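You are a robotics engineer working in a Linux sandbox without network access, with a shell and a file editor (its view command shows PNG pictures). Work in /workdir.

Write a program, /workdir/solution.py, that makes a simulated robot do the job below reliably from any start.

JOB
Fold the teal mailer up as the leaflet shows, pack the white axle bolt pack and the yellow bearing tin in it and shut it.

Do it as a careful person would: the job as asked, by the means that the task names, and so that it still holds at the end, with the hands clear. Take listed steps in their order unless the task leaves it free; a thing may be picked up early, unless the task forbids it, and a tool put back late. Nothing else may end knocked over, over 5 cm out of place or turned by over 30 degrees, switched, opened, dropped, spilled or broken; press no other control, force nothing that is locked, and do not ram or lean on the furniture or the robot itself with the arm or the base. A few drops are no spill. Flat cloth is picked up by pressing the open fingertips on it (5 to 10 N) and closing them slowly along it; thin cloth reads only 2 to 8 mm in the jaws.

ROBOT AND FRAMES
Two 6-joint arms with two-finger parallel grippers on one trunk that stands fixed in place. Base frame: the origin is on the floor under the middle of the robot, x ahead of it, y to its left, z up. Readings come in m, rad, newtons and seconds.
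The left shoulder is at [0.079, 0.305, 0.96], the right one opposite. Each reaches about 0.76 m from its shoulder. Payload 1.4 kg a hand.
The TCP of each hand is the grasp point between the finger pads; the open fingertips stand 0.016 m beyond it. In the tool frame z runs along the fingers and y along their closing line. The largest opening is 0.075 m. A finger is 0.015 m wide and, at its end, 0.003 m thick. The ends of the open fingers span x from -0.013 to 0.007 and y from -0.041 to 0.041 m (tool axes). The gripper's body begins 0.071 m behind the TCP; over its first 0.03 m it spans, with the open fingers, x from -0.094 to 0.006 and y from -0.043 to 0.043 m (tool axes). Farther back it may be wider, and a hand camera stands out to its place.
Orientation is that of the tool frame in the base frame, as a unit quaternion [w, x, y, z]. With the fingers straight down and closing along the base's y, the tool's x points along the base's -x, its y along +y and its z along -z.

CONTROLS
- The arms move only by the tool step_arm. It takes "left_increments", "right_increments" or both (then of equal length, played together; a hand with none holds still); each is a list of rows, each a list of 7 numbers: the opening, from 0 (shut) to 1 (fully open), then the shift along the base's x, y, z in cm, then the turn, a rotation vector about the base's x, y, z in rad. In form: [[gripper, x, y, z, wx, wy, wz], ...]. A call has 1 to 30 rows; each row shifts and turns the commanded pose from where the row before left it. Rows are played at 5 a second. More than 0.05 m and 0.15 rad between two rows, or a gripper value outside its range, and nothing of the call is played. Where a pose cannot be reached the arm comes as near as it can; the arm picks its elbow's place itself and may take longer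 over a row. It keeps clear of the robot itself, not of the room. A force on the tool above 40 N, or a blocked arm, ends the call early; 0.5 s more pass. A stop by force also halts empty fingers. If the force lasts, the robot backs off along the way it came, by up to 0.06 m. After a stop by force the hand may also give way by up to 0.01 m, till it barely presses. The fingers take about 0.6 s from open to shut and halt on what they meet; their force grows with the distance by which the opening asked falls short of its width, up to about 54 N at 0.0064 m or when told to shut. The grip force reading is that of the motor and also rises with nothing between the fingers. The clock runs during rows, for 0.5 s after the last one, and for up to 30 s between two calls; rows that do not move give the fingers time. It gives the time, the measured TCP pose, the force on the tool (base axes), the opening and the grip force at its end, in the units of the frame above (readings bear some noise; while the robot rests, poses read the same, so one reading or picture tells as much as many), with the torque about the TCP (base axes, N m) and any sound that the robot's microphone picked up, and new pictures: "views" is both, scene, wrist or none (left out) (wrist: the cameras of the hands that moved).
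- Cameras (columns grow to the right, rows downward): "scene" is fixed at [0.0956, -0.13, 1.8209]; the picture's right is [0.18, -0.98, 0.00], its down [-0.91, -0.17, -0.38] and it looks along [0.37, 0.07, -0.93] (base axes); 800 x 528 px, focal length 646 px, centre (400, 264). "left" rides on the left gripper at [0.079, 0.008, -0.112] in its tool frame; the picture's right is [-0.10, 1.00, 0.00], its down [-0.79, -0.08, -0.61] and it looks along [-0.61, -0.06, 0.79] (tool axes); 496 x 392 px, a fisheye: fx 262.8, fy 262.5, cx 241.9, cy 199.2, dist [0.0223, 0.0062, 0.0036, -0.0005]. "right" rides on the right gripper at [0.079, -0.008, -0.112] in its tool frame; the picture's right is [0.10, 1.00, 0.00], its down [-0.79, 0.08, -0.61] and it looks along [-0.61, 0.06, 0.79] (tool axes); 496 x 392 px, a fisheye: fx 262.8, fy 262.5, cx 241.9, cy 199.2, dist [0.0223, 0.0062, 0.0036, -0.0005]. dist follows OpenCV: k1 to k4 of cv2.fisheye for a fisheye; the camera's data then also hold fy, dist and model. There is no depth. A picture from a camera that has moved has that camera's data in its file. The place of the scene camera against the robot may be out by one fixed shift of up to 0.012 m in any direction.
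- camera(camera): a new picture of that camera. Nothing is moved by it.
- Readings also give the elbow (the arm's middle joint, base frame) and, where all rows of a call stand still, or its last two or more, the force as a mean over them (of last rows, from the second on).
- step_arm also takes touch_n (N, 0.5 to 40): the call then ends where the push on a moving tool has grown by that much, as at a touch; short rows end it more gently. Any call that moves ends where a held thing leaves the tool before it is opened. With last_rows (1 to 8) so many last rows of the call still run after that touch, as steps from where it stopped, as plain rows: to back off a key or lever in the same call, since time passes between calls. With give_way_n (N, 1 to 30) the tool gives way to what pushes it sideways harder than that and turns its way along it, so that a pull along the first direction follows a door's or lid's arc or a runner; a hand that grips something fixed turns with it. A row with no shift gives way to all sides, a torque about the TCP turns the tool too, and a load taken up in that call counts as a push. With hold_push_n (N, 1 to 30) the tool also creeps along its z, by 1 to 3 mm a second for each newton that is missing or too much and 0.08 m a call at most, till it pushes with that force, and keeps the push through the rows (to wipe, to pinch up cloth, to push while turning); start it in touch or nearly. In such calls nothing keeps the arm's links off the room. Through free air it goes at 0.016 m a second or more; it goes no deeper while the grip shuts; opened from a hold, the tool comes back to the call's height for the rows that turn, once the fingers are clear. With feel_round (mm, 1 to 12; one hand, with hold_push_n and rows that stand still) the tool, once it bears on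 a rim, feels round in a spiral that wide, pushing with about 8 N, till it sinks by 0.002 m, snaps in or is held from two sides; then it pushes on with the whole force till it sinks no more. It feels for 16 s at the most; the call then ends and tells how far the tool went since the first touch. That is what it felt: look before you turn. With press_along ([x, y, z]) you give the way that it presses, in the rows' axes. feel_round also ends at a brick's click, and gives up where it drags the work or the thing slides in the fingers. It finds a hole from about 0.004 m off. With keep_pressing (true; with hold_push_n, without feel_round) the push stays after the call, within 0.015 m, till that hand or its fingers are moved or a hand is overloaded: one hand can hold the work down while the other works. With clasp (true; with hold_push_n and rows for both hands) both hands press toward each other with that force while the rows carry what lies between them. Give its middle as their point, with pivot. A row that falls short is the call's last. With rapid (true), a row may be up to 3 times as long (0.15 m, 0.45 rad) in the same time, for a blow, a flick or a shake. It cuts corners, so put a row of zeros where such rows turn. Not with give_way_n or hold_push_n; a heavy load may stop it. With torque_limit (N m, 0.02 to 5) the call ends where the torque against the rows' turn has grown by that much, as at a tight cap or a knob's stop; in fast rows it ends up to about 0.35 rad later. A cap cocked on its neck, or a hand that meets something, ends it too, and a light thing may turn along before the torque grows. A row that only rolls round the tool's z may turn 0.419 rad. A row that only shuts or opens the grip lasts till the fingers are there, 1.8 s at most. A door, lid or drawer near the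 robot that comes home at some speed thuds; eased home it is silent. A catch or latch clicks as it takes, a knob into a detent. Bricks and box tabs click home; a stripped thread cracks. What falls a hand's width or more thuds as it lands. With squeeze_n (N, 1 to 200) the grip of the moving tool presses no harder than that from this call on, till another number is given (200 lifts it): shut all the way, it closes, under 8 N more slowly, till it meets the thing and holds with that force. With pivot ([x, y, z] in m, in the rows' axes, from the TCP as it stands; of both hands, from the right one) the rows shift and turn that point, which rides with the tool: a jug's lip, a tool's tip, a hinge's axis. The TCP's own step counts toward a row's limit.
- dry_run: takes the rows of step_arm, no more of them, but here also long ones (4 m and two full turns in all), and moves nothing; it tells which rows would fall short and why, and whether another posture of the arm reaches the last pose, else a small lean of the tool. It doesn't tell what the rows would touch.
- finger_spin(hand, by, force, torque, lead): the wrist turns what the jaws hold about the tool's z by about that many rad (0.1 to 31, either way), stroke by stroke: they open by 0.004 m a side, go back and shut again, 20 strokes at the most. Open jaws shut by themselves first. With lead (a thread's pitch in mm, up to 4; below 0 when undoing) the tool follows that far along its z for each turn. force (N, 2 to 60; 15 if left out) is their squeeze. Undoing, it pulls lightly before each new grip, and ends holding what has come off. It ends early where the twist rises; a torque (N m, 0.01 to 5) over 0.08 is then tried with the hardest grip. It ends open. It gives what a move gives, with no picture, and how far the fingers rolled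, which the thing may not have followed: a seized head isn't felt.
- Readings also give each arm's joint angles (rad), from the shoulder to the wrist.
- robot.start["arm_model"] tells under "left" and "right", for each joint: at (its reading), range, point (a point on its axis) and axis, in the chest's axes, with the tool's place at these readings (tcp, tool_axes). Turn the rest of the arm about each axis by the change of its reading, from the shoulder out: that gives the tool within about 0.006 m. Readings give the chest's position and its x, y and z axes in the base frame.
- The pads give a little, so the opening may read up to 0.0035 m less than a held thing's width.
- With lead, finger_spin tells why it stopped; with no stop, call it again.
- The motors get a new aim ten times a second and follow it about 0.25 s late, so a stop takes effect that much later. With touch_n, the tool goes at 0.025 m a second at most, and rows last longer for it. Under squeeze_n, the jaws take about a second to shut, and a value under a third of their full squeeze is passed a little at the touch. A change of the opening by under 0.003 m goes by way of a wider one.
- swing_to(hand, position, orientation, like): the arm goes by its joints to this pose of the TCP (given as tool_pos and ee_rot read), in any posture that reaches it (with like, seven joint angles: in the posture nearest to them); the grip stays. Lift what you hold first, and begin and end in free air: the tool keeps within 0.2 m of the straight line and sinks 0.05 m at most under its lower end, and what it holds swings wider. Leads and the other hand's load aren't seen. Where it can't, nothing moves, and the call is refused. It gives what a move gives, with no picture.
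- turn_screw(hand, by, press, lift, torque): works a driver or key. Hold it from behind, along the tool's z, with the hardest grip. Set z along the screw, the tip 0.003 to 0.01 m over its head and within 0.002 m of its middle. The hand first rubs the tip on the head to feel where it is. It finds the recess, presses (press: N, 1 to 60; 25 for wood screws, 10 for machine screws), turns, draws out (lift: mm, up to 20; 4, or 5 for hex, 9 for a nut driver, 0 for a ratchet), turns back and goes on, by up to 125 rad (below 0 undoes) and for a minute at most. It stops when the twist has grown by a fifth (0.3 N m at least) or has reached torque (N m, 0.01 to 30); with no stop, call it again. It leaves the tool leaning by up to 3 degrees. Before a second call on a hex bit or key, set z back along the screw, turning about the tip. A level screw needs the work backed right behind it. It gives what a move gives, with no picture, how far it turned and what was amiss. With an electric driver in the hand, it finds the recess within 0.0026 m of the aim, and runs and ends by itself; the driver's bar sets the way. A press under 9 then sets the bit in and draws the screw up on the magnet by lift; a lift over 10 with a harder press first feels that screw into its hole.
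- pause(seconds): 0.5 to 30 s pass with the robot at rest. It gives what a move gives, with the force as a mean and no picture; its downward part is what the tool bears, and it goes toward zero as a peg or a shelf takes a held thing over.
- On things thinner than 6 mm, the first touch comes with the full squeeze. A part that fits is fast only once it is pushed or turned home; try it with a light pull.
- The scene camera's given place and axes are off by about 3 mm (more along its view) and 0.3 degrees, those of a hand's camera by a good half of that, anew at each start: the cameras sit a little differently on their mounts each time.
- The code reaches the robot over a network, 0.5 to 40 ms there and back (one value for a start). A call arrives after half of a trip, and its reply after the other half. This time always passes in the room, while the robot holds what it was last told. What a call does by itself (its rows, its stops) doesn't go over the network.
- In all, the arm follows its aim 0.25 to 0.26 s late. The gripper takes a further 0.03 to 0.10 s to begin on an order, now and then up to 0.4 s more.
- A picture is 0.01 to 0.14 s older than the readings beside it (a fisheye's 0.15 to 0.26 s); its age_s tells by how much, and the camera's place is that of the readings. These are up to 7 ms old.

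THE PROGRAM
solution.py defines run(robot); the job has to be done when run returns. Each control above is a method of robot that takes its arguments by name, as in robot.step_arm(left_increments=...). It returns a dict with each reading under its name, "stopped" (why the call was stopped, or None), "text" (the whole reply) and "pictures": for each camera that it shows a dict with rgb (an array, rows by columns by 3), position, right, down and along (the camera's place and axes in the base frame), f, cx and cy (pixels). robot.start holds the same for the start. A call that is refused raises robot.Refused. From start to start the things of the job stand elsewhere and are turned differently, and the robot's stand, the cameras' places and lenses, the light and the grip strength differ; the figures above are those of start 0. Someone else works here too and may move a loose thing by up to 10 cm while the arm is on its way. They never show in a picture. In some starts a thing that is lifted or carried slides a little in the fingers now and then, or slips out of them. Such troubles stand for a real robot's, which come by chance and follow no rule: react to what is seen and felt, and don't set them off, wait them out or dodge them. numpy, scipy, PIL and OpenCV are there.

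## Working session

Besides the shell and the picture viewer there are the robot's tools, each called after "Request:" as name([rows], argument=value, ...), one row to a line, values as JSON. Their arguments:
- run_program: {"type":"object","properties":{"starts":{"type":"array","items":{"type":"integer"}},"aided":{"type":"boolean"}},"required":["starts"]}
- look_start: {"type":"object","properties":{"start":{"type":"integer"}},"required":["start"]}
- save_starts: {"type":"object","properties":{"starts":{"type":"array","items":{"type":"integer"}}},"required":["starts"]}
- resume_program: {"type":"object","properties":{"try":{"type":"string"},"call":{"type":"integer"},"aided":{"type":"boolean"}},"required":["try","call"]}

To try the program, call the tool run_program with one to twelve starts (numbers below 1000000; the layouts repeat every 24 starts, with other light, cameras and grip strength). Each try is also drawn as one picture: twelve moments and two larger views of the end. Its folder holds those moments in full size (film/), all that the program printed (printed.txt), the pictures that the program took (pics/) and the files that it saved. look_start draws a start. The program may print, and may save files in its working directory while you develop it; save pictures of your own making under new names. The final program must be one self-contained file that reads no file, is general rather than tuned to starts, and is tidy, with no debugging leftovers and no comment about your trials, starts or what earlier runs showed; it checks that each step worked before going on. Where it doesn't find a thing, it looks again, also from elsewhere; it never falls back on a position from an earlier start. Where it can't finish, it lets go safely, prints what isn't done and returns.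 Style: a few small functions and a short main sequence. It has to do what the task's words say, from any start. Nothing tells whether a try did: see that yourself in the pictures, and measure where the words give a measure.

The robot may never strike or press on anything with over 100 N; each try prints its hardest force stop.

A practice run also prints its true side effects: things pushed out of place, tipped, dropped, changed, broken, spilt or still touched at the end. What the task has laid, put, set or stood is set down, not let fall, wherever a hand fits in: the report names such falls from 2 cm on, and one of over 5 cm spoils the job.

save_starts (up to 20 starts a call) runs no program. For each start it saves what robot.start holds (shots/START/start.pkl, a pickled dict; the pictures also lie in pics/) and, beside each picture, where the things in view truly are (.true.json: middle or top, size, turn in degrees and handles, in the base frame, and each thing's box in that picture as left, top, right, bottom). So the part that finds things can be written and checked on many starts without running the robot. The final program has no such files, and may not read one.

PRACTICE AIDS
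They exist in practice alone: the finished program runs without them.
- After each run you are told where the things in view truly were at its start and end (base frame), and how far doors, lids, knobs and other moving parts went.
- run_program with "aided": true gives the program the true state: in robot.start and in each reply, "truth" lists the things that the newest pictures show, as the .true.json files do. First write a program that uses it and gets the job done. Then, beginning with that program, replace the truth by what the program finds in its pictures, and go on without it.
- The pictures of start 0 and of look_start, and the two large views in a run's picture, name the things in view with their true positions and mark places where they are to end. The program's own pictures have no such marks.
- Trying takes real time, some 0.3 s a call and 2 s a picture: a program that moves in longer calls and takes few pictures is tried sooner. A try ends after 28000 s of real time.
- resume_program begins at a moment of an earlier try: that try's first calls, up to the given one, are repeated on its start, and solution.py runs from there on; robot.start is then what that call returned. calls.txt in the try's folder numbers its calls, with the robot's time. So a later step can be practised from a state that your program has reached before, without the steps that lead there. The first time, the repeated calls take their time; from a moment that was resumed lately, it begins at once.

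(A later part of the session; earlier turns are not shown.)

```bash
cd /workdir; ls; wc -l src/*.py dev/*.py
```

```text
dev
pics
runs
shots
solution.py
src
start0
  128 src/10_geometry.py
  178 src/20_arms.py
  211 src/30_vision.py
   96 src/40_cell.py
   44 src/50_touch.py
  239 src/60_fold.py
    2 dev/all.py
   64 dev/base0.py
    5 dev/cam0.py
  101 dev/check.py
   16 dev/e1.py
   20 dev/e10.py
    8 dev/e11.py
    8 dev/e12.py
    7 dev/e13.py
   19 dev/e14.py
    6 dev/e15.py
   10 dev/e2.py
   15 dev/e3.py
   18 dev/e4.py
   13 dev/e5.py
   21 dev/e6.py
   13 dev/e7.py
   13 dev/e8.py
   15 dev/e9.py
   65 dev/fake.py
   19 dev/kin0.py
   66 dev/lab.py
   12 dev/mont.py
   11 dev/p1.py
   32 dev/rect.py
    4 dev/t.py
 1479 total
```

```bash
cd /workdir; cat src/10_geometry.py src/20_arms.py
```

```text
import re
from typing import NamedTuple

import cv2
import numpy as np
from scipy.linalg import block_diag
from scipy.spatial.transform import Rotation

# Lengths are in mm and angles in degrees; only the Arms class speaks the robot's units.
# The box frame sits on the table under the middle of the mailer's floor:
# u runs to the right side wall, v to the lid, w up.
U, V, W = np.eye(3)
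HANDS = ("left", "right")
SIDE = {"left": -1, "right": 1}
TABLE = 740.0
CARD = 3.0
JAW = 75.0
TIP = 16.0


# ---------------------------------------------------------------- geometry

def unit(v):
    v = np.asarray(v, float)
    return v / np.linalg.norm(v)


def sin(a):
    return np.sin(np.radians(a))


def cos(a):
    return np.cos(np.radians(a))


def wrap(a, period=360):
    return (a + period / 2) % period - period / 2


def pose(R=np.eye(3), p=(0, 0, 0)):
    T = np.eye(4)
    T[:3, :3], T[:3, 3] = R, p
    return T


def turn(axis, angle, about=(0, 0, 0)):
    """The rotation by angle round the line through about."""
    x, y, z = unit(axis)
    K = np.array([[0, -z, y], [z, 0, -x], [-y, x, 0]])
    R = np.eye(3) + sin(angle) * K + (1 - cos(angle)) * K @ K
    return pose(R, about - R @ about)


def shift(*p):
    return pose(p=np.ravel(p))


def inverse(T):
    return pose(T[:3, :3].T, -T[:3, :3].T @ T[:3, 3])


def apply(T, points):
    return np.asarray(points, float) @ T[:3, :3].T + T[:3, 3]


def on_table(x, y, yaw):
    return shift(x, y, TABLE) @ turn(W, yaw)


def yaw_of(T):
    return np.degrees(np.arctan2(T[1, 0], T[0, 0]))


def rotvec(R):
    return Rotation.from_matrix(R[:3, :3]).as_rotvec()


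def nudged(T, twist):
    """T shifted by twist[:3] and turned in place by the rotation vector twist[3:]."""
    return pose(Rotation.from_rotvec(twist[3:], degrees=True).as_matrix() @ T[:3, :3], T[:3, 3] + twist[:3])


def difference(A, B):
    """The twist that takes B to A."""
    return np.r_[A[:3, 3] - B[:3, 3], np.degrees(rotvec(A @ inverse(B)))]


# ---------------------------------------------------------------- the mailer

def mirrored(half):
    return half + [(-u, v) for u, v in half[::-1]]


def build_panels():
    """name: (parent, a point of the crease, the way outward, outline), all as the blank lies flat."""
    panels = {
        "floor": (None, (0, 0), (0, 1), mirrored([(98, -61.5), (98, 61.5)])),
        "front": ("floor", (0, -61.5), (0, -1),
                  mirrored([(0.1, -110), (7.5, -113), (11, -120.5), (95, -120.5), (95, -61.5)])),
        "back": ("floor", (0, 61.5), (0, 1), mirrored([(95, 61.5), (95, 120.5)])),
        "lid": ("back", (0, 120.5), (0, 1), mirrored([(88.5, 120.5), (88.5, 240)])),
        "tuck": ("lid", (0, 240), (0, 1),
                 mirrored([(82.5, 240), (82.5, 273), (80, 282.5), (72.5, 290), (63, 292.5)])),
    }
    ear = [(95, 64.5), (152, 64.5), (152, 102), (129, 116), (95, 118.5)]
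    wing = [(87, 122.5), (99, 127), (112, 138), (126, 154), (137.5, 175), (137.5, 217), (87, 234)]
    for side, s in SIDE.items():
        for name, parent, u0, outline in (
                ("front ear", "front", 95, [(u, -v) for u, v in ear]),
                ("back ear", "back", 95, ear),
                ("wing", "lid", 87, wing),
                ("outer", "floor", 98, [(98, -61.5), (157.3, -61.5), (157.3, 61.5), (98, 61.5)]),
                ("top", side + " outer", 157.3, [(157.3, -58.5), (164, -58.5), (164, 58.5), (157.3, 58.5)]),
                ("inner", side + " top", 164, [(164, -58), (221.5, -55), (221.5, 55), (164, 58)])):
            panels[f"{side} {name}"] = (parent, (s * u0, 0), (s, 0), [(s * u, v) for u, v in outline])
    return panels


PANELS = build_panels()


def panel_poses(folds):
    """For each panel the map from the flat blank (w = 0 in the middle of the card) to the box frame."""
    poses = {"floor": shift(0, 0, CARD / 2)}
    for name, (parent, crease, out, _) in PANELS.items():
        if parent:
            poses[name] = poses[parent] @ turn((out[1], -out[0], 0), folds.get(name, 0), np.array([*crease, 0.]))
    return poses


# ---------------------------------------------------------------- the arms

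JOINT_LOW = np.array([-2.58, -1.53, .035, -1.535, .035, -2.059])
JOINT_HIGH = np.array([3.01, 2.059, 3.05, 1.535, 3.106, 2.059])
JOINT_STIFFNESS = (80, 80, 70, 13, 12, 12)


def joints(hand, T):
    """The joint angles (rad) for a tool pose and the places of elbow and wrist, or None."""
    s, x, z = -SIDE[hand], T[:3, 0], T[:3, 2]
    upper, fore = 264.0, 252.2
    wrist, base = T[:3, 3] - 166 * z - 44.5 * x, np.array([60, 300 * s, 960.])
    swing = np.arctan2(wrist[1] - base[1], wrist[0] - base[0])
    out = np.array([np.cos(swing), np.sin(swing), 0])
    across = np.array([-out[1], out[0], 0])
    link = unit(z - across * (z @ across))
    knuckle, shoulder = wrist - 74 * link, base + 20 * out
    reach, rise = (knuckle - shoulder) @ out, (knuckle - shoulder)[2]
    span = np.hypot(reach, rise)
    if span >= upper + fore:
        return None
    up = np.arctan2(rise, reach) + np.arccos(np.clip((upper ** 2 + span ** 2 - fore ** 2) / (2 * upper * span), -1, 1))
    elbow = shoulder + upper * (np.cos(up) * out + np.sin(up) * W)
    down = np.arctan2((knuckle - elbow)[2], (knuckle - elbow) @ out)
    x0 = np.cross(across, link)
    q = [-s * swing, np.pi / 2 - up, up - down + .2405,
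         wrap(down - np.arctan2(link[2], link @ out), 2 * np.pi) - .2405,
         np.pi / 2 + s * np.arcsin(np.clip(z @ across, -1, 1)),
         -s * np.arctan2(x @ np.cross(z, x0), x @ x0)]
    return np.array(q), (elbow, knuckle, wrist)


def joint_room(hand, T):
    """How far (rad) the arm stays from its nearest joint limit at a tool pose."""
    found = joints(hand, T)
    return -9 if found is None else min((found[0] - JOINT_LOW).min(), (JOINT_HIGH - found[0]).min())


def joint_axes(hand, T):
    """Each joint's axis as (direction, point), from the shoulder to the wrist."""
    found = joints(hand, T)
    if found is None:
        return [(W, T[:3, 3])] * 6
    elbow, knuckle, wrist = found[1]
    base = np.array([60, -300 * SIDE[hand], 960.])
    across = unit(np.cross(W, wrist - base))
    return [(W, base), (across, base), (across, elbow), (across, knuckle),
            (unit(np.cross(across, wrist - knuckle)), wrist), (T[:3, 2], wrist)]


def straining(hand, T, force, point):
    """What to command so that the soft arm stands at T and exerts force (N) at point."""
    twist = np.zeros(6)
    for (axis, origin), stiffness in zip(joint_axes(hand, T), JOINT_STIFFNESS):
        angle = np.cross(point - origin, force) @ axis / 1000 / stiffness
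        twist += angle * np.r_[np.cross(axis, T[:3, 3] - origin), np.degrees(axis)]
    return nudged(T, twist)


def attitude(toward, lean, camera):
    """Fingers down, the hand leaning by lean to the azimuth toward, its camera to the azimuth camera."""
    upright = pose(np.array([[cos(camera), sin(camera), 0], [sin(camera), -cos(camera), 0], [0, 0, -1]]))
    return turn((-sin(toward), cos(toward), 0), lean) @ upright


def tip_at(point, A, offset=0.0):
    """The tool pose with attitude A whose fingertip, offset along the closing line, is at point."""
    return shift(point) @ A @ shift(0, -offset, -TIP)


class Stop(NamedTuple):
    """A waypoint: the tool's pose, the opening, and the force (N) to exert at a point of the tool."""
    pose: np.ndarray
    opening: float = 0
    force: tuple = (0, 0, 0)
    point: tuple = (0, 0, TIP)

    def moved(self, T):
        return self._replace(pose=T @ self.pose, force=T[:3, :3] @ self.force)

    def plus(self, *force):
        return self._replace(force=np.add(self.force, force))

    def eased(self):
        return self._replace(force=(0, 0, 0))

    def raised(self, height):
        return self._replace(pose=shift(0, 0, height) @ self.pose, force=(0, 0, 0))

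    def mirrored(self):
        flip_u, flip_y = np.diag([-1, 1, 1, 1]), np.diag([1, -1, 1, 1])
        return Stop(flip_u @ self.pose @ flip_y, self.opening, flip_u[:3, :3] @ self.force, flip_y[:3, :3] @ self.point)


def at(point, A, opening=0, finger=0, force=(0, 0, 0)):
    """The waypoint with a fingertip at point: finger is 1 or -1 along the closing line, or 0 for the middle."""
    offset = finger * opening / 2
    return Stop(tip_at(point, A, offset), opening, force, (0, offset, TIP))


def between(A, B, t):
    R = Rotation.from_rotvec(t * rotvec(B @ inverse(A))).as_matrix() @ A[:3, :3]
    return pose(R, A[:3, 3] + t * (B[:3, 3] - A[:3, 3]))


class Arms:
    """Moves the hands along lists of (pose, opening) and keeps track of what was commanded."""

    def __init__(self, robot):
        self.robot, self.reply, self.resting = robot, robot.start, True
        self.aim = {h: self.tool(h) for h in HANDS}
        self.opening = {h: min(JAW, self.width(h)) for h in HANDS}

    def tool(self, hand):
        w, x, y, z = self.reply[hand + "_ee_rot"]
        return pose(Rotation.from_quat([x, y, z, w]).as_matrix(), 1000 * np.array(self.reply[hand + "_tool_pos"]))

    def width(self, hand):
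        return 1000 * self.reply[hand + "_width"]

    def push(self, hand):
        """The force (N) that the fingertips exert, from how far the joints have given way."""
        T = self.tool(hand)
        aimed, reached = joints(hand, self.aim[hand]), joints(hand, T)
        if aimed is None or reached is None:
            return np.zeros(3)
        tip = apply(T, (0, 0, TIP))
        levers = np.array([np.cross(axis, tip - origin) / 1000 for axis, origin in joint_axes(hand, T)])
        signs = SIDE[hand] ** np.array([1, 0, 0, 0, 1, 1])
        return np.linalg.lstsq(levers, JOINT_STIFFNESS * (aimed[0] - reached[0]) * signs, rcond=None)[0]

    def rows(self, ways, step):
        """Cuts the ways into short steps; the hands pass their waypoints together."""
        rows = {h: [(self.aim[h], self.opening[h])] for h in ways}
        for i in range(max(map(len, ways.values()))):
            goals = {h: way[i] if i < len(way) else rows[h][-1] for h, way in ways.items()}
            legs = [difference(T, rows[h][-1][0]) for h, (T, _) in goals.items()]
            n = int(max(max(np.linalg.norm(d[:3]) / step, np.linalg.norm(d[3:]) / min(8, .38 * step)) for d in legs)) + 1
            for h, (T, opening) in goals.items():
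                rows[h] += [(between(rows[h][-1][0], T, (k + 1) / n), opening) for k in range(n)]
        return {h: r[1:] for h, r in rows.items()}

    def increments(self, hand, rows):
        before = [self.aim[hand]] + [T for T, _ in rows]
        steps = [(difference(T, A), opening) for (T, opening), A in zip(rows, before)]
        return [[float(opening / JAW), *map(float, d[:3] / 10), *map(float, np.radians(d[3:]))] for d, opening in steps]

    def move(self, ways, step=35, **options):
        """Plays the ways, step mm a row; tells whether they were played to the end."""
        rows, retries = self.rows(ways, step), 3
        while any(rows.values()):
            self.reply = self.robot.step_arm(**{h + "_increments": self.increments(h, r[:30]) for h, r in rows.items()},
                                             **options)
            text, self.resting = self.reply["text"], False
            cut = re.search(r"(?:stopped in|out of reach[^\n]*?) row (\d+)", text)
            played = int(cut.group(1)) if cut else 30
            lost = [h for h in rows if self.reply["stopped"] or f"{h} hand out of reach" in text]
            if "out of reach" in text:
                self.wait(.6)
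            for h, r in rows.items():
                self.aim[h], self.opening[h] = r[:played][-1]
                rows[h] = r[played:]
            self.aim.update({h: self.tool(h) for h in lost})
            if lost:
                retries -= 1
                if retries < 0 or "left the tool" not in text:
                    return False
                rows = self.rows({h: r or [ways[h][-1]] for h, r in rows.items()}, step)
        return True

    def wait(self, seconds):
        self.reply, self.resting = self.robot.pause(seconds=seconds), True

    def settle(self):
        if not self.resting:
            self.wait(.6)
```

```bash
cd /workdir; cat src/30_vision.py src/40_cell.py src/50_touch.py
```

```text
# ---------------------------------------------------------------- pictures

class View:
    """One picture with its camera."""

    def __init__(self, picture):
        self.camera = pose(np.c_[picture["right"], picture["down"], picture["along"]],
                           1000 * np.array(picture["position"]))
        self.focal = np.array([picture["f"], picture.get("fy", picture["f"])])
        self.centre = np.array([picture["cx"], picture["cy"]]) - .5
        self.lens = picture.get("dist")
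        self.rgb = cv2.GaussianBlur(picture["rgb"].astype(np.float32), (0, 0), .7)
        r, g, b = np.moveaxis(self.rgb, 2, 0)
        self.teal = (g - r) / (g + r + 12)
        self.light = np.log(g + b + 12)
        self.hidden = np.zeros(g.shape, np.uint8)

    def bend(self, angle):
        k, t = self.lens, angle ** 2
        return angle * (1 + t * (k[0] + t * (k[1] + t * (k[2] + t * k[3]))))

    def pixels(self, points):
        q = apply(inverse(self.camera), points)
        if self.lens is None:
            return self.centre + self.focal * q[..., :2] / np.maximum(q[..., 2:], 1)
        radius = np.linalg.norm(q[..., :2], axis=-1, keepdims=True) + 1e-9
        return self.centre + self.focal * q[..., :2] / radius * self.bend(np.arctan2(radius, q[..., 2:]))

    def rays(self, pixels):
        q = (np.asarray(pixels, float) - self.centre) / self.focal
        ahead = np.ones_like(q[..., :1])
        if self.lens is not None:
            angle = radius = np.linalg.norm(q, axis=-1, keepdims=True) + 1e-9
            for _ in range(5):
                angle = angle * radius / self.bend(angle)
            q, ahead = q / radius * np.sin(angle), np.cos(angle)
        return np.concatenate([q, ahead], -1) @ self.camera[:3, :3].T

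    def sample(self, image, pixels, outside=0):
        at = np.asarray(pixels, np.float32).reshape(len(pixels), -1, 2)
        how = cv2.INTER_NEAREST if image.dtype == np.uint8 else cv2.INTER_LINEAR
        found = cv2.remap(image, at, None, how, borderMode=cv2.BORDER_CONSTANT, borderValue=outside)
        return found.reshape(np.shape(pixels)[:-1] + image.shape[2:])

    def hide(self, points):
        """Marks what lies behind the convex hull of the points as unknown."""
        points = points[apply(inverse(self.camera), points)[:, 2] > 5]
        if len(points) > 2:
            cv2.fillConvexPoly(self.hidden, cv2.convexHull(np.int32(self.pixels(points).clip(-3000, 3000))), 1)


def block(x, y, z):
    return np.array([(a, b, c) for a in np.linspace(*x, 3) for b in np.linspace(*y, 3) for c in np.linspace(*z, 3)])


def hide_hand(view, hand, T, width, own):
    """Hides the hand and its arm in the view; own tells that the camera rides on this hand."""
    m = 1.5 if own else 8
    for s in (-1, 1):
        levels = [block((back - m, 6 + m), (s * (width / 2 - m), s * (width / 2 + thick + m)), (z + m, z + m))
                  for z, back, thick in ((16, -3, 1), (9, -11, 4), (-24, -38, 14), (-66, -97, 27))]
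        for lower, upper in zip(levels, levels[1:]):
            view.hide(apply(T, np.vstack([lower, upper])))
    for y in range(-45, 45, 15):
        view.hide(apply(T, block((-100 - m, 6 + m), (y - m, y + 15 + m), (-100, -66 + m))))
    found = None if own else joints(hand, T)
    if found:
        elbow, knuckle, wrist = found[1]
        ball = block((-38, 38), (-38, 38), (-38, 38))
        view.hide(apply(T, block((-20, 105), (-25, 25), (-140, -95))))
        chain = [np.array([80, -300 * SIDE[hand], 960]), elbow, knuckle, wrist, apply(T, [-44, 0, -100])]
        for a, b in zip(chain, chain[1:]):
            view.hide(np.vstack([a + ball, (a + b) / 2 + ball, b + ball]))


# ---------------------------------------------------------------- the mailer in pictures

NAMES = list(PANELS)


def build_outline(spacing=4.0):
    """Points along all panel borders: place, way along, way out, panel; and a map of the flat blank."""
    place, along, out, owner = [], [], [], []
    flat = np.full((1000, 1000), -1, np.int8)
    for k, (_, _, _, outline) in enumerate(PANELS.values()):
        corners = np.array(outline, float)
        cv2.fillPoly(flat, [np.int32(8 * (2 * corners + (500, 300)))], k, shift=3)
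        hand = np.sign(cv2.contourArea(np.float32(corners), True))
        for a, b in zip(corners, np.roll(corners, -1, 0)):
            n = int(np.linalg.norm(b - a) / spacing)
            for t in (np.arange(n) + .5) / max(n, 1):
                d = unit(b - a)
                place.append([*(a + t * (b - a)), 0])
                along.append([*d, 0])
                out.append([hand * d[1], -hand * d[0], 0])
                owner.append(k)
    return np.array(place), np.array(along), np.array(out), np.array(owner), flat


EDGE_PLACE, EDGE_ALONG, EDGE_OUT, EDGE_OWNER, FLAT = build_outline()
CARRIES = np.eye(len(NAMES), dtype=bool)
for child, name in enumerate(NAMES[1:], 1):
    CARRIES[:, child] |= CARRIES[:, NAMES.index(PANELS[name][0])]


def panel_at(places):
    """The panel at each place of the flat blank, or -1."""
    cell = np.rint((2 * places[:, :2] + (500, 300)).clip(0, 999)).astype(int)
    return FLAT[cell[:, 1], cell[:, 0]]


def placed_panels(view, box, folds):
    """The pose of each panel's face that is turned to the camera, and which face it is (1: inner)."""
    poses = [box @ T for T in panel_poses(folds).values()]
    faces = np.array([np.sign((view.camera[:3, 3] - T[:3, 3]) @ T[:3, 2]) for T in poses])
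    return np.array([T @ shift(0, 0, f * CARD / 2) for T, f in zip(poses, faces)]), faces


def cast(view, poses, pixels):
    """The panel that each pixel shows, or -1."""
    rays = view.rays(pixels)
    seen, depth = np.full(len(rays), -1), np.full(len(rays), np.inf)
    for k, T in enumerate(poses):
        eye, way = apply(inverse(T), view.camera[:3, 3]), rays @ T[:3, :3]
        t = -eye[2] / np.where(way[:, 2] == 0, 1e-9, way[:, 2])
        hit = (t > 0) & (t < depth) & (panel_at(eye + t[:, None] * way) == k)
        seen[hit], depth[hit] = k, t[hit]
    return seen


def visible_edges(view, box, folds):
    """The border points in sight: place, pixel, pixel normal, panel, and the panel beyond (-1: none)."""
    poses, faces = placed_panels(view, box, folds)
    R = poses[EDGE_OWNER, :3, :3]
    place = np.einsum("nij,nj->ni", R, EDGE_PLACE) + poses[EDGE_OWNER, :3, 3]
    pixel = view.pixels(place)
    along, out = (view.pixels(place + np.einsum("nij,nj->ni", R, way)) - pixel for way in (EDGE_ALONG, EDGE_OUT))
    normal = along[:, ::-1] * (1, -1) / (np.linalg.norm(along, axis=1, keepdims=True) + 1e-9)
    normal *= np.sign((normal * out).sum(1, keepdims=True))
    keep = view.sample(view.hidden, pixel, 1) == 0
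    place, pixel, normal, owner = place[keep], pixel[keep], normal[keep], EDGE_OWNER[keep]
    if not keep.any():
        return place, pixel, normal, owner, owner
    inner, beyond, farther = cast(view, poses, np.vstack([pixel + d * normal for d in (-1.5, 2, 6)])).reshape(3, -1)
    beyond = np.where(beyond < 0, farther, beyond)
    facing = poses[:, :3, 2] * faces[:, None]
    alike = (beyond >= 0) & (faces[owner] == faces[beyond]) & ((facing[owner] * facing[beyond]).sum(1) > cos(25))
    keep = (inner == owner) & ~alike
    return place[keep], pixel[keep], normal[keep], owner[keep], beyond[keep]


def edge_strengths(view, pixel, normal, beyond, reach):
    """How much each step along the normals, up to reach pixels, looks like the border: 0 to 1."""
    line = pixel[:, None] + np.arange(-reach - 3, reach + 4)[:, None] * normal[:, None]
    teal, light = view.sample(view.teal, line), view.sample(view.light, line)
    covered = view.sample(view.hidden, line, 1) > 0
    inside, outside = teal[:, :-6], teal[:, 6:]
    rim = (teal[:, 2:-4] - teal[:, 4:-2]) / .12 * (outside < .09)
    step = abs(light[:, 2:-4] - light[:, 4:-2] + light[:, 1:-5] - light[:, 5:-1]) / .4 * (outside > .09)
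    strength = np.where(beyond[:, None] < 0, rim, step) * (inside > .12) * ~(covered[:, :-6] | covered[:, 6:])
    return strength.clip(0, None)


def find_edges(view, pixel, normal, beyond, reach):
    """How far along its normal each border point truly lies, and the trust in it."""
    strength = edge_strengths(view, pixel, normal, beyond, reach)
    steps = np.arange(-reach, reach + 1)
    peak = (strength >= np.roll(strength, 1, 1)) & (strength >= np.roll(strength, -1, 1))
    best = (np.minimum(strength, 1) * peak * (1 - .5 * abs(steps) / reach) + .01 * strength).argmax(1)
    a, b, c = (strength[np.arange(len(best)), (best + d).clip(0, 2 * reach)] for d in (-1, 0, 1))
    offset = steps[best] + ((c - a) / (2 * np.maximum(2 * b - a - c, 1e-6))).clip(-.5, .5)
    return offset, np.where(b > .25, np.minimum(b, 1), 0) * np.where(beyond < 0, 1, .5)


def fit_mailer(view, box, folds, spread, loose, reaches=(30, 20, 14, 9, 6, 4, 3, 3)):
    """Draws the model onto the picture's edges.

    spread is the covariance of the box's shift and turn, loose tells how far each crease may be off.
    Gives the box, the folds, the share of outline points that fit, and what the picture tells of the box.
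    """
    folds, creases = dict(folds), [NAMES.index(n) for n in loose]
    prior = block_diag(np.linalg.inv(spread), *[d ** -2. for d in loose.values()])
    moved = np.zeros(len(prior))
    for reach in reaches:
        place, pixel, normal, owner, beyond = visible_edges(view, box, folds)
        if len(place) < 12:
            return box, folds, 0.0, np.zeros((6, 6))
        offset, trust = find_edges(view, pixel, normal, beyond, reach)
        trust = trust * np.where(beyond < 0, 1, min(1, (6 / reach) ** 2))
        pull = np.stack([((view.pixels(place + e) - pixel) * normal).sum(1) for e in np.eye(3)], 1)
        columns = [pull, np.radians(np.cross(place - box[:3, 3], pull))]
        poses = panel_poses(folds)
        for k in creases:
            _, crease, out, _ = PANELS[NAMES[k]]
            T = box @ poses[NAMES[k]]
            swing = np.cross(T[:3, :3] @ (out[1], -out[0], 0), place - apply(T, [*crease, 0]))
            columns.append(np.radians((swing * pull).sum(1) * CARRIES[k, owner])[:, None])
        J, change = np.hstack(columns), np.zeros(len(prior))
        for scale in np.geomspace(reach, max(reach / 5, .8), 6):
            weight = trust / (1 + ((offset - J @ change) / scale) ** 2) ** 2 / (3 * scale) ** 2
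            known = (J.T * weight) @ J + prior
            change = np.linalg.solve(known, (J.T * weight) @ offset - prior @ moved)
        moved += change
        box = nudged(box, change[:6])
        for k, d in zip(creases, change[6:]):
            folds[NAMES[k]] = folds.get(NAMES[k], 0) + d
    fits = (trust > 0) & (abs(offset - J @ change) < 1.6)
    share = fits[beyond < 0].sum() / ((beyond < 0).sum() + 10)
    return box, folds, share, np.linalg.inv(np.linalg.inv(known)[:6, :6]) - prior[:6, :6]


# ---------------------------------------------------------------- what is known of hands and mailer

# One Kalman filter holds each arm's errors (joint zeros, foot, camera seat) and the mailer's x, y and yaw.
ARM_SPREAD = [.6, .6, .8, 3.5, 2.5, 4.5, 12, 12, 8, 2, 2, 2]
PART = {"left": slice(0, 12), "right": slice(12, 24)}
PICTURE_NOISE = np.diag([1, 1, 1, .3, .3, .3]) ** 2


class Cell:
    """The robot and the mailer: moves in true poses and learns from every hand picture."""

    def __init__(self, arms):
        self.arms, self.folds = arms, {}
        self.state = np.zeros(27)
        self.spread = np.diag(np.array(2 * ARM_SPREAD + [20, 20, 3], float) ** 2)
        for hand in HANDS:
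            T = tip_at((400, -200 * SIDE[hand], 850), attitude(0, 0, 180))
            self.learn(self.effect(hand, T, T[:3, 3])[:3], np.zeros(3), np.eye(3) / 5 ** 2)

    @property
    def box(self):
        return on_table(*self.state[24:])

    def effect(self, hand, T, about):
        """How the arm's errors shift and turn the hand's camera round a point."""
        H = np.zeros((6, 27))
        turns = [np.r_[np.radians(np.cross(axis, about - point)), axis] for axis, point in joint_axes(hand, T)]
        H[:, PART[hand]] = np.c_[np.transpose(turns), np.eye(6, 3), np.r_[T[:3, :3], np.zeros((3, 3))]]
        return H

    def learn(self, H, miss, known):
        gain = self.spread @ H.T @ np.linalg.solve(known @ H @ self.spread @ H.T + np.eye(len(H)), known)
        self.state = self.state + gain @ miss
        self.spread = self.spread - gain @ H @ self.spread

    def truly(self, hand, T):
        """Where the tool is when it reads T."""
        errors = self.state[PART[hand]]
        for (axis, point), angle in list(zip(joint_axes(hand, T), errors))[::-1]:
            T = turn(axis, angle, point) @ T
        return shift(errors[6:9]) @ T

    def reading_for(self, hand, wanted):
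        T = wanted
        for _ in range(3):
            T = nudged(T, difference(wanted, self.truly(hand, T)))
        return T

    def tool(self, hand):
        return self.truly(hand, self.arms.tool(hand))

    def command(self, hand, stop):
        T = self.reading_for(hand, stop.pose)
        return straining(hand, T, stop.force, apply(T, stop.point)), stop.opening

    def go(self, ways, step=35, frame=None, **options):
        """Moves the hands along lists of waypoints, which are given in the box frame."""
        frame = self.box if frame is None else frame
        return self.arms.move({h: [self.command(h, stop.moved(frame)) for stop in way] for h, way in ways.items()},
                              step, **options)

    def grip(self, hand, opening, **options):
        self.arms.move({hand: [(self.arms.aim[hand], opening)]}, **options)

    def view(self, camera):
        self.arms.settle()
        view = View(self.arms.robot.camera(camera=camera)["pictures"][camera])
        if camera in HANDS:
            read = self.arms.tool(camera)
            view.camera = self.tool(camera) @ shift(self.state[PART[camera]][9:]) @ inverse(read) @ view.camera
        for hand in HANDS:
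            hide_hand(view, hand, self.tool(hand), self.arms.width(hand), hand == camera)
        return view

    def disturbed(self, distance, angle):
        self.spread[24:, 24:] += np.diag([distance, distance, angle]) ** 2

    def look(self, hand, loose={}):
        """Fits the mailer in the hand's picture; gives the share of its outline that fits."""
        view, box = self.view(hand), self.box
        H = -self.effect(hand, self.arms.tool(hand), box[:3, 3])
        H[(0, 1, 5), (24, 25, 26)] = 1
        expected = H @ self.spread @ H.T + 6 * PICTURE_NOISE
        seen, folds, share, known = fit_mailer(view, box, self.folds, expected, loose)
        self.note(view, seen, folds, share)
        if share > .5:
            whole = difference(seen, box)
            miss = whole + np.linalg.solve(known + 1e-6 * np.eye(6), np.linalg.solve(expected, whole))
            self.learn(H, miss, np.linalg.solve(known @ PICTURE_NOISE + np.eye(6), known))
            self.folds = folds
        return share

    def note(self, view, seen, folds, share):
        pass


# ---------------------------------------------------------------- fingers on card

def finger_corners(opening, finger):
    """Points along the edges of one finger, or of both for finger 0, in the tool frame."""
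    up = np.arange(0, 61, 2.)
    back, thick = (np.interp(up, (0, 10, 20, 40, 60), t) for t in ((-4, -13, -22, -38, -58), (3, 5, 7, 11, 17)))
    sides = [s * (opening / 2 + thick) for s in (-1, 1)] if finger == 0 else \
        [finger * (opening / 2 + t) for t in (0 * thick, thick)]
    return np.vstack([np.c_[x, y, TIP - up] for x in (back, 0 * up + 6) for y in sides])


def pushing(panel, folds, place, A, opening=0, finger=0, newtons=0, gap=0):
    """The waypoint at which a finger rests against a panel's outer face, its tip at that place of the blank."""
    T, tip = panel_poses(folds)[panel], np.array([0, finger * opening / 2, TIP])
    corners = finger_corners(opening, finger)
    local = apply(A, corners - tip) @ T[:3, :3] + (*place, 0)
    height = np.where(panel_at(local) >= 0, local[:, 2], -99)
    point = apply(T, (*place, -CARD / 2 - gap - height.max()))
    return Stop(shift(point - apply(A, tip)) @ A, opening, newtons * T[:3, 2], corners[height.argmax()])


def scooping(panel, folds, place, A, opening, finger, depth, newtons):
    """The waypoint at which a panel's edge lies on the pad, depth from the fingertip."""
    T = panel_poses(folds)[panel]
    contact, normal = np.array([0, finger * opening / 2, TIP - depth]), -finger * A[:3, 1]
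    force = normal * newtons / max(normal @ T[:3, 2], .6)
    return Stop(shift(apply(T, (*place, -CARD / 2)) - apply(A, contact)) @ A, opening, force, contact)


def holding(place, A, opening=0, newtons=20):
    """The waypoint at which the fingertips press the card onto the table."""
    lowest = apply(A, finger_corners(opening, 0) - (0, 0, TIP))[:, 2].min()
    return at((*place, CARD - lowest), A, opening, 0, (0, 0, -newtons))


def press_down(cell, hand, hold):
    cell.go({hand: [hold.raised(10)]})
    cell.go({hand: [hold.raised(-2), hold]}, step=8)


def lift_off(cell, hand, hold, height=90):
    cell.go({hand: [hold.raised(-2), hold.raised(height)]}, step=20)
```

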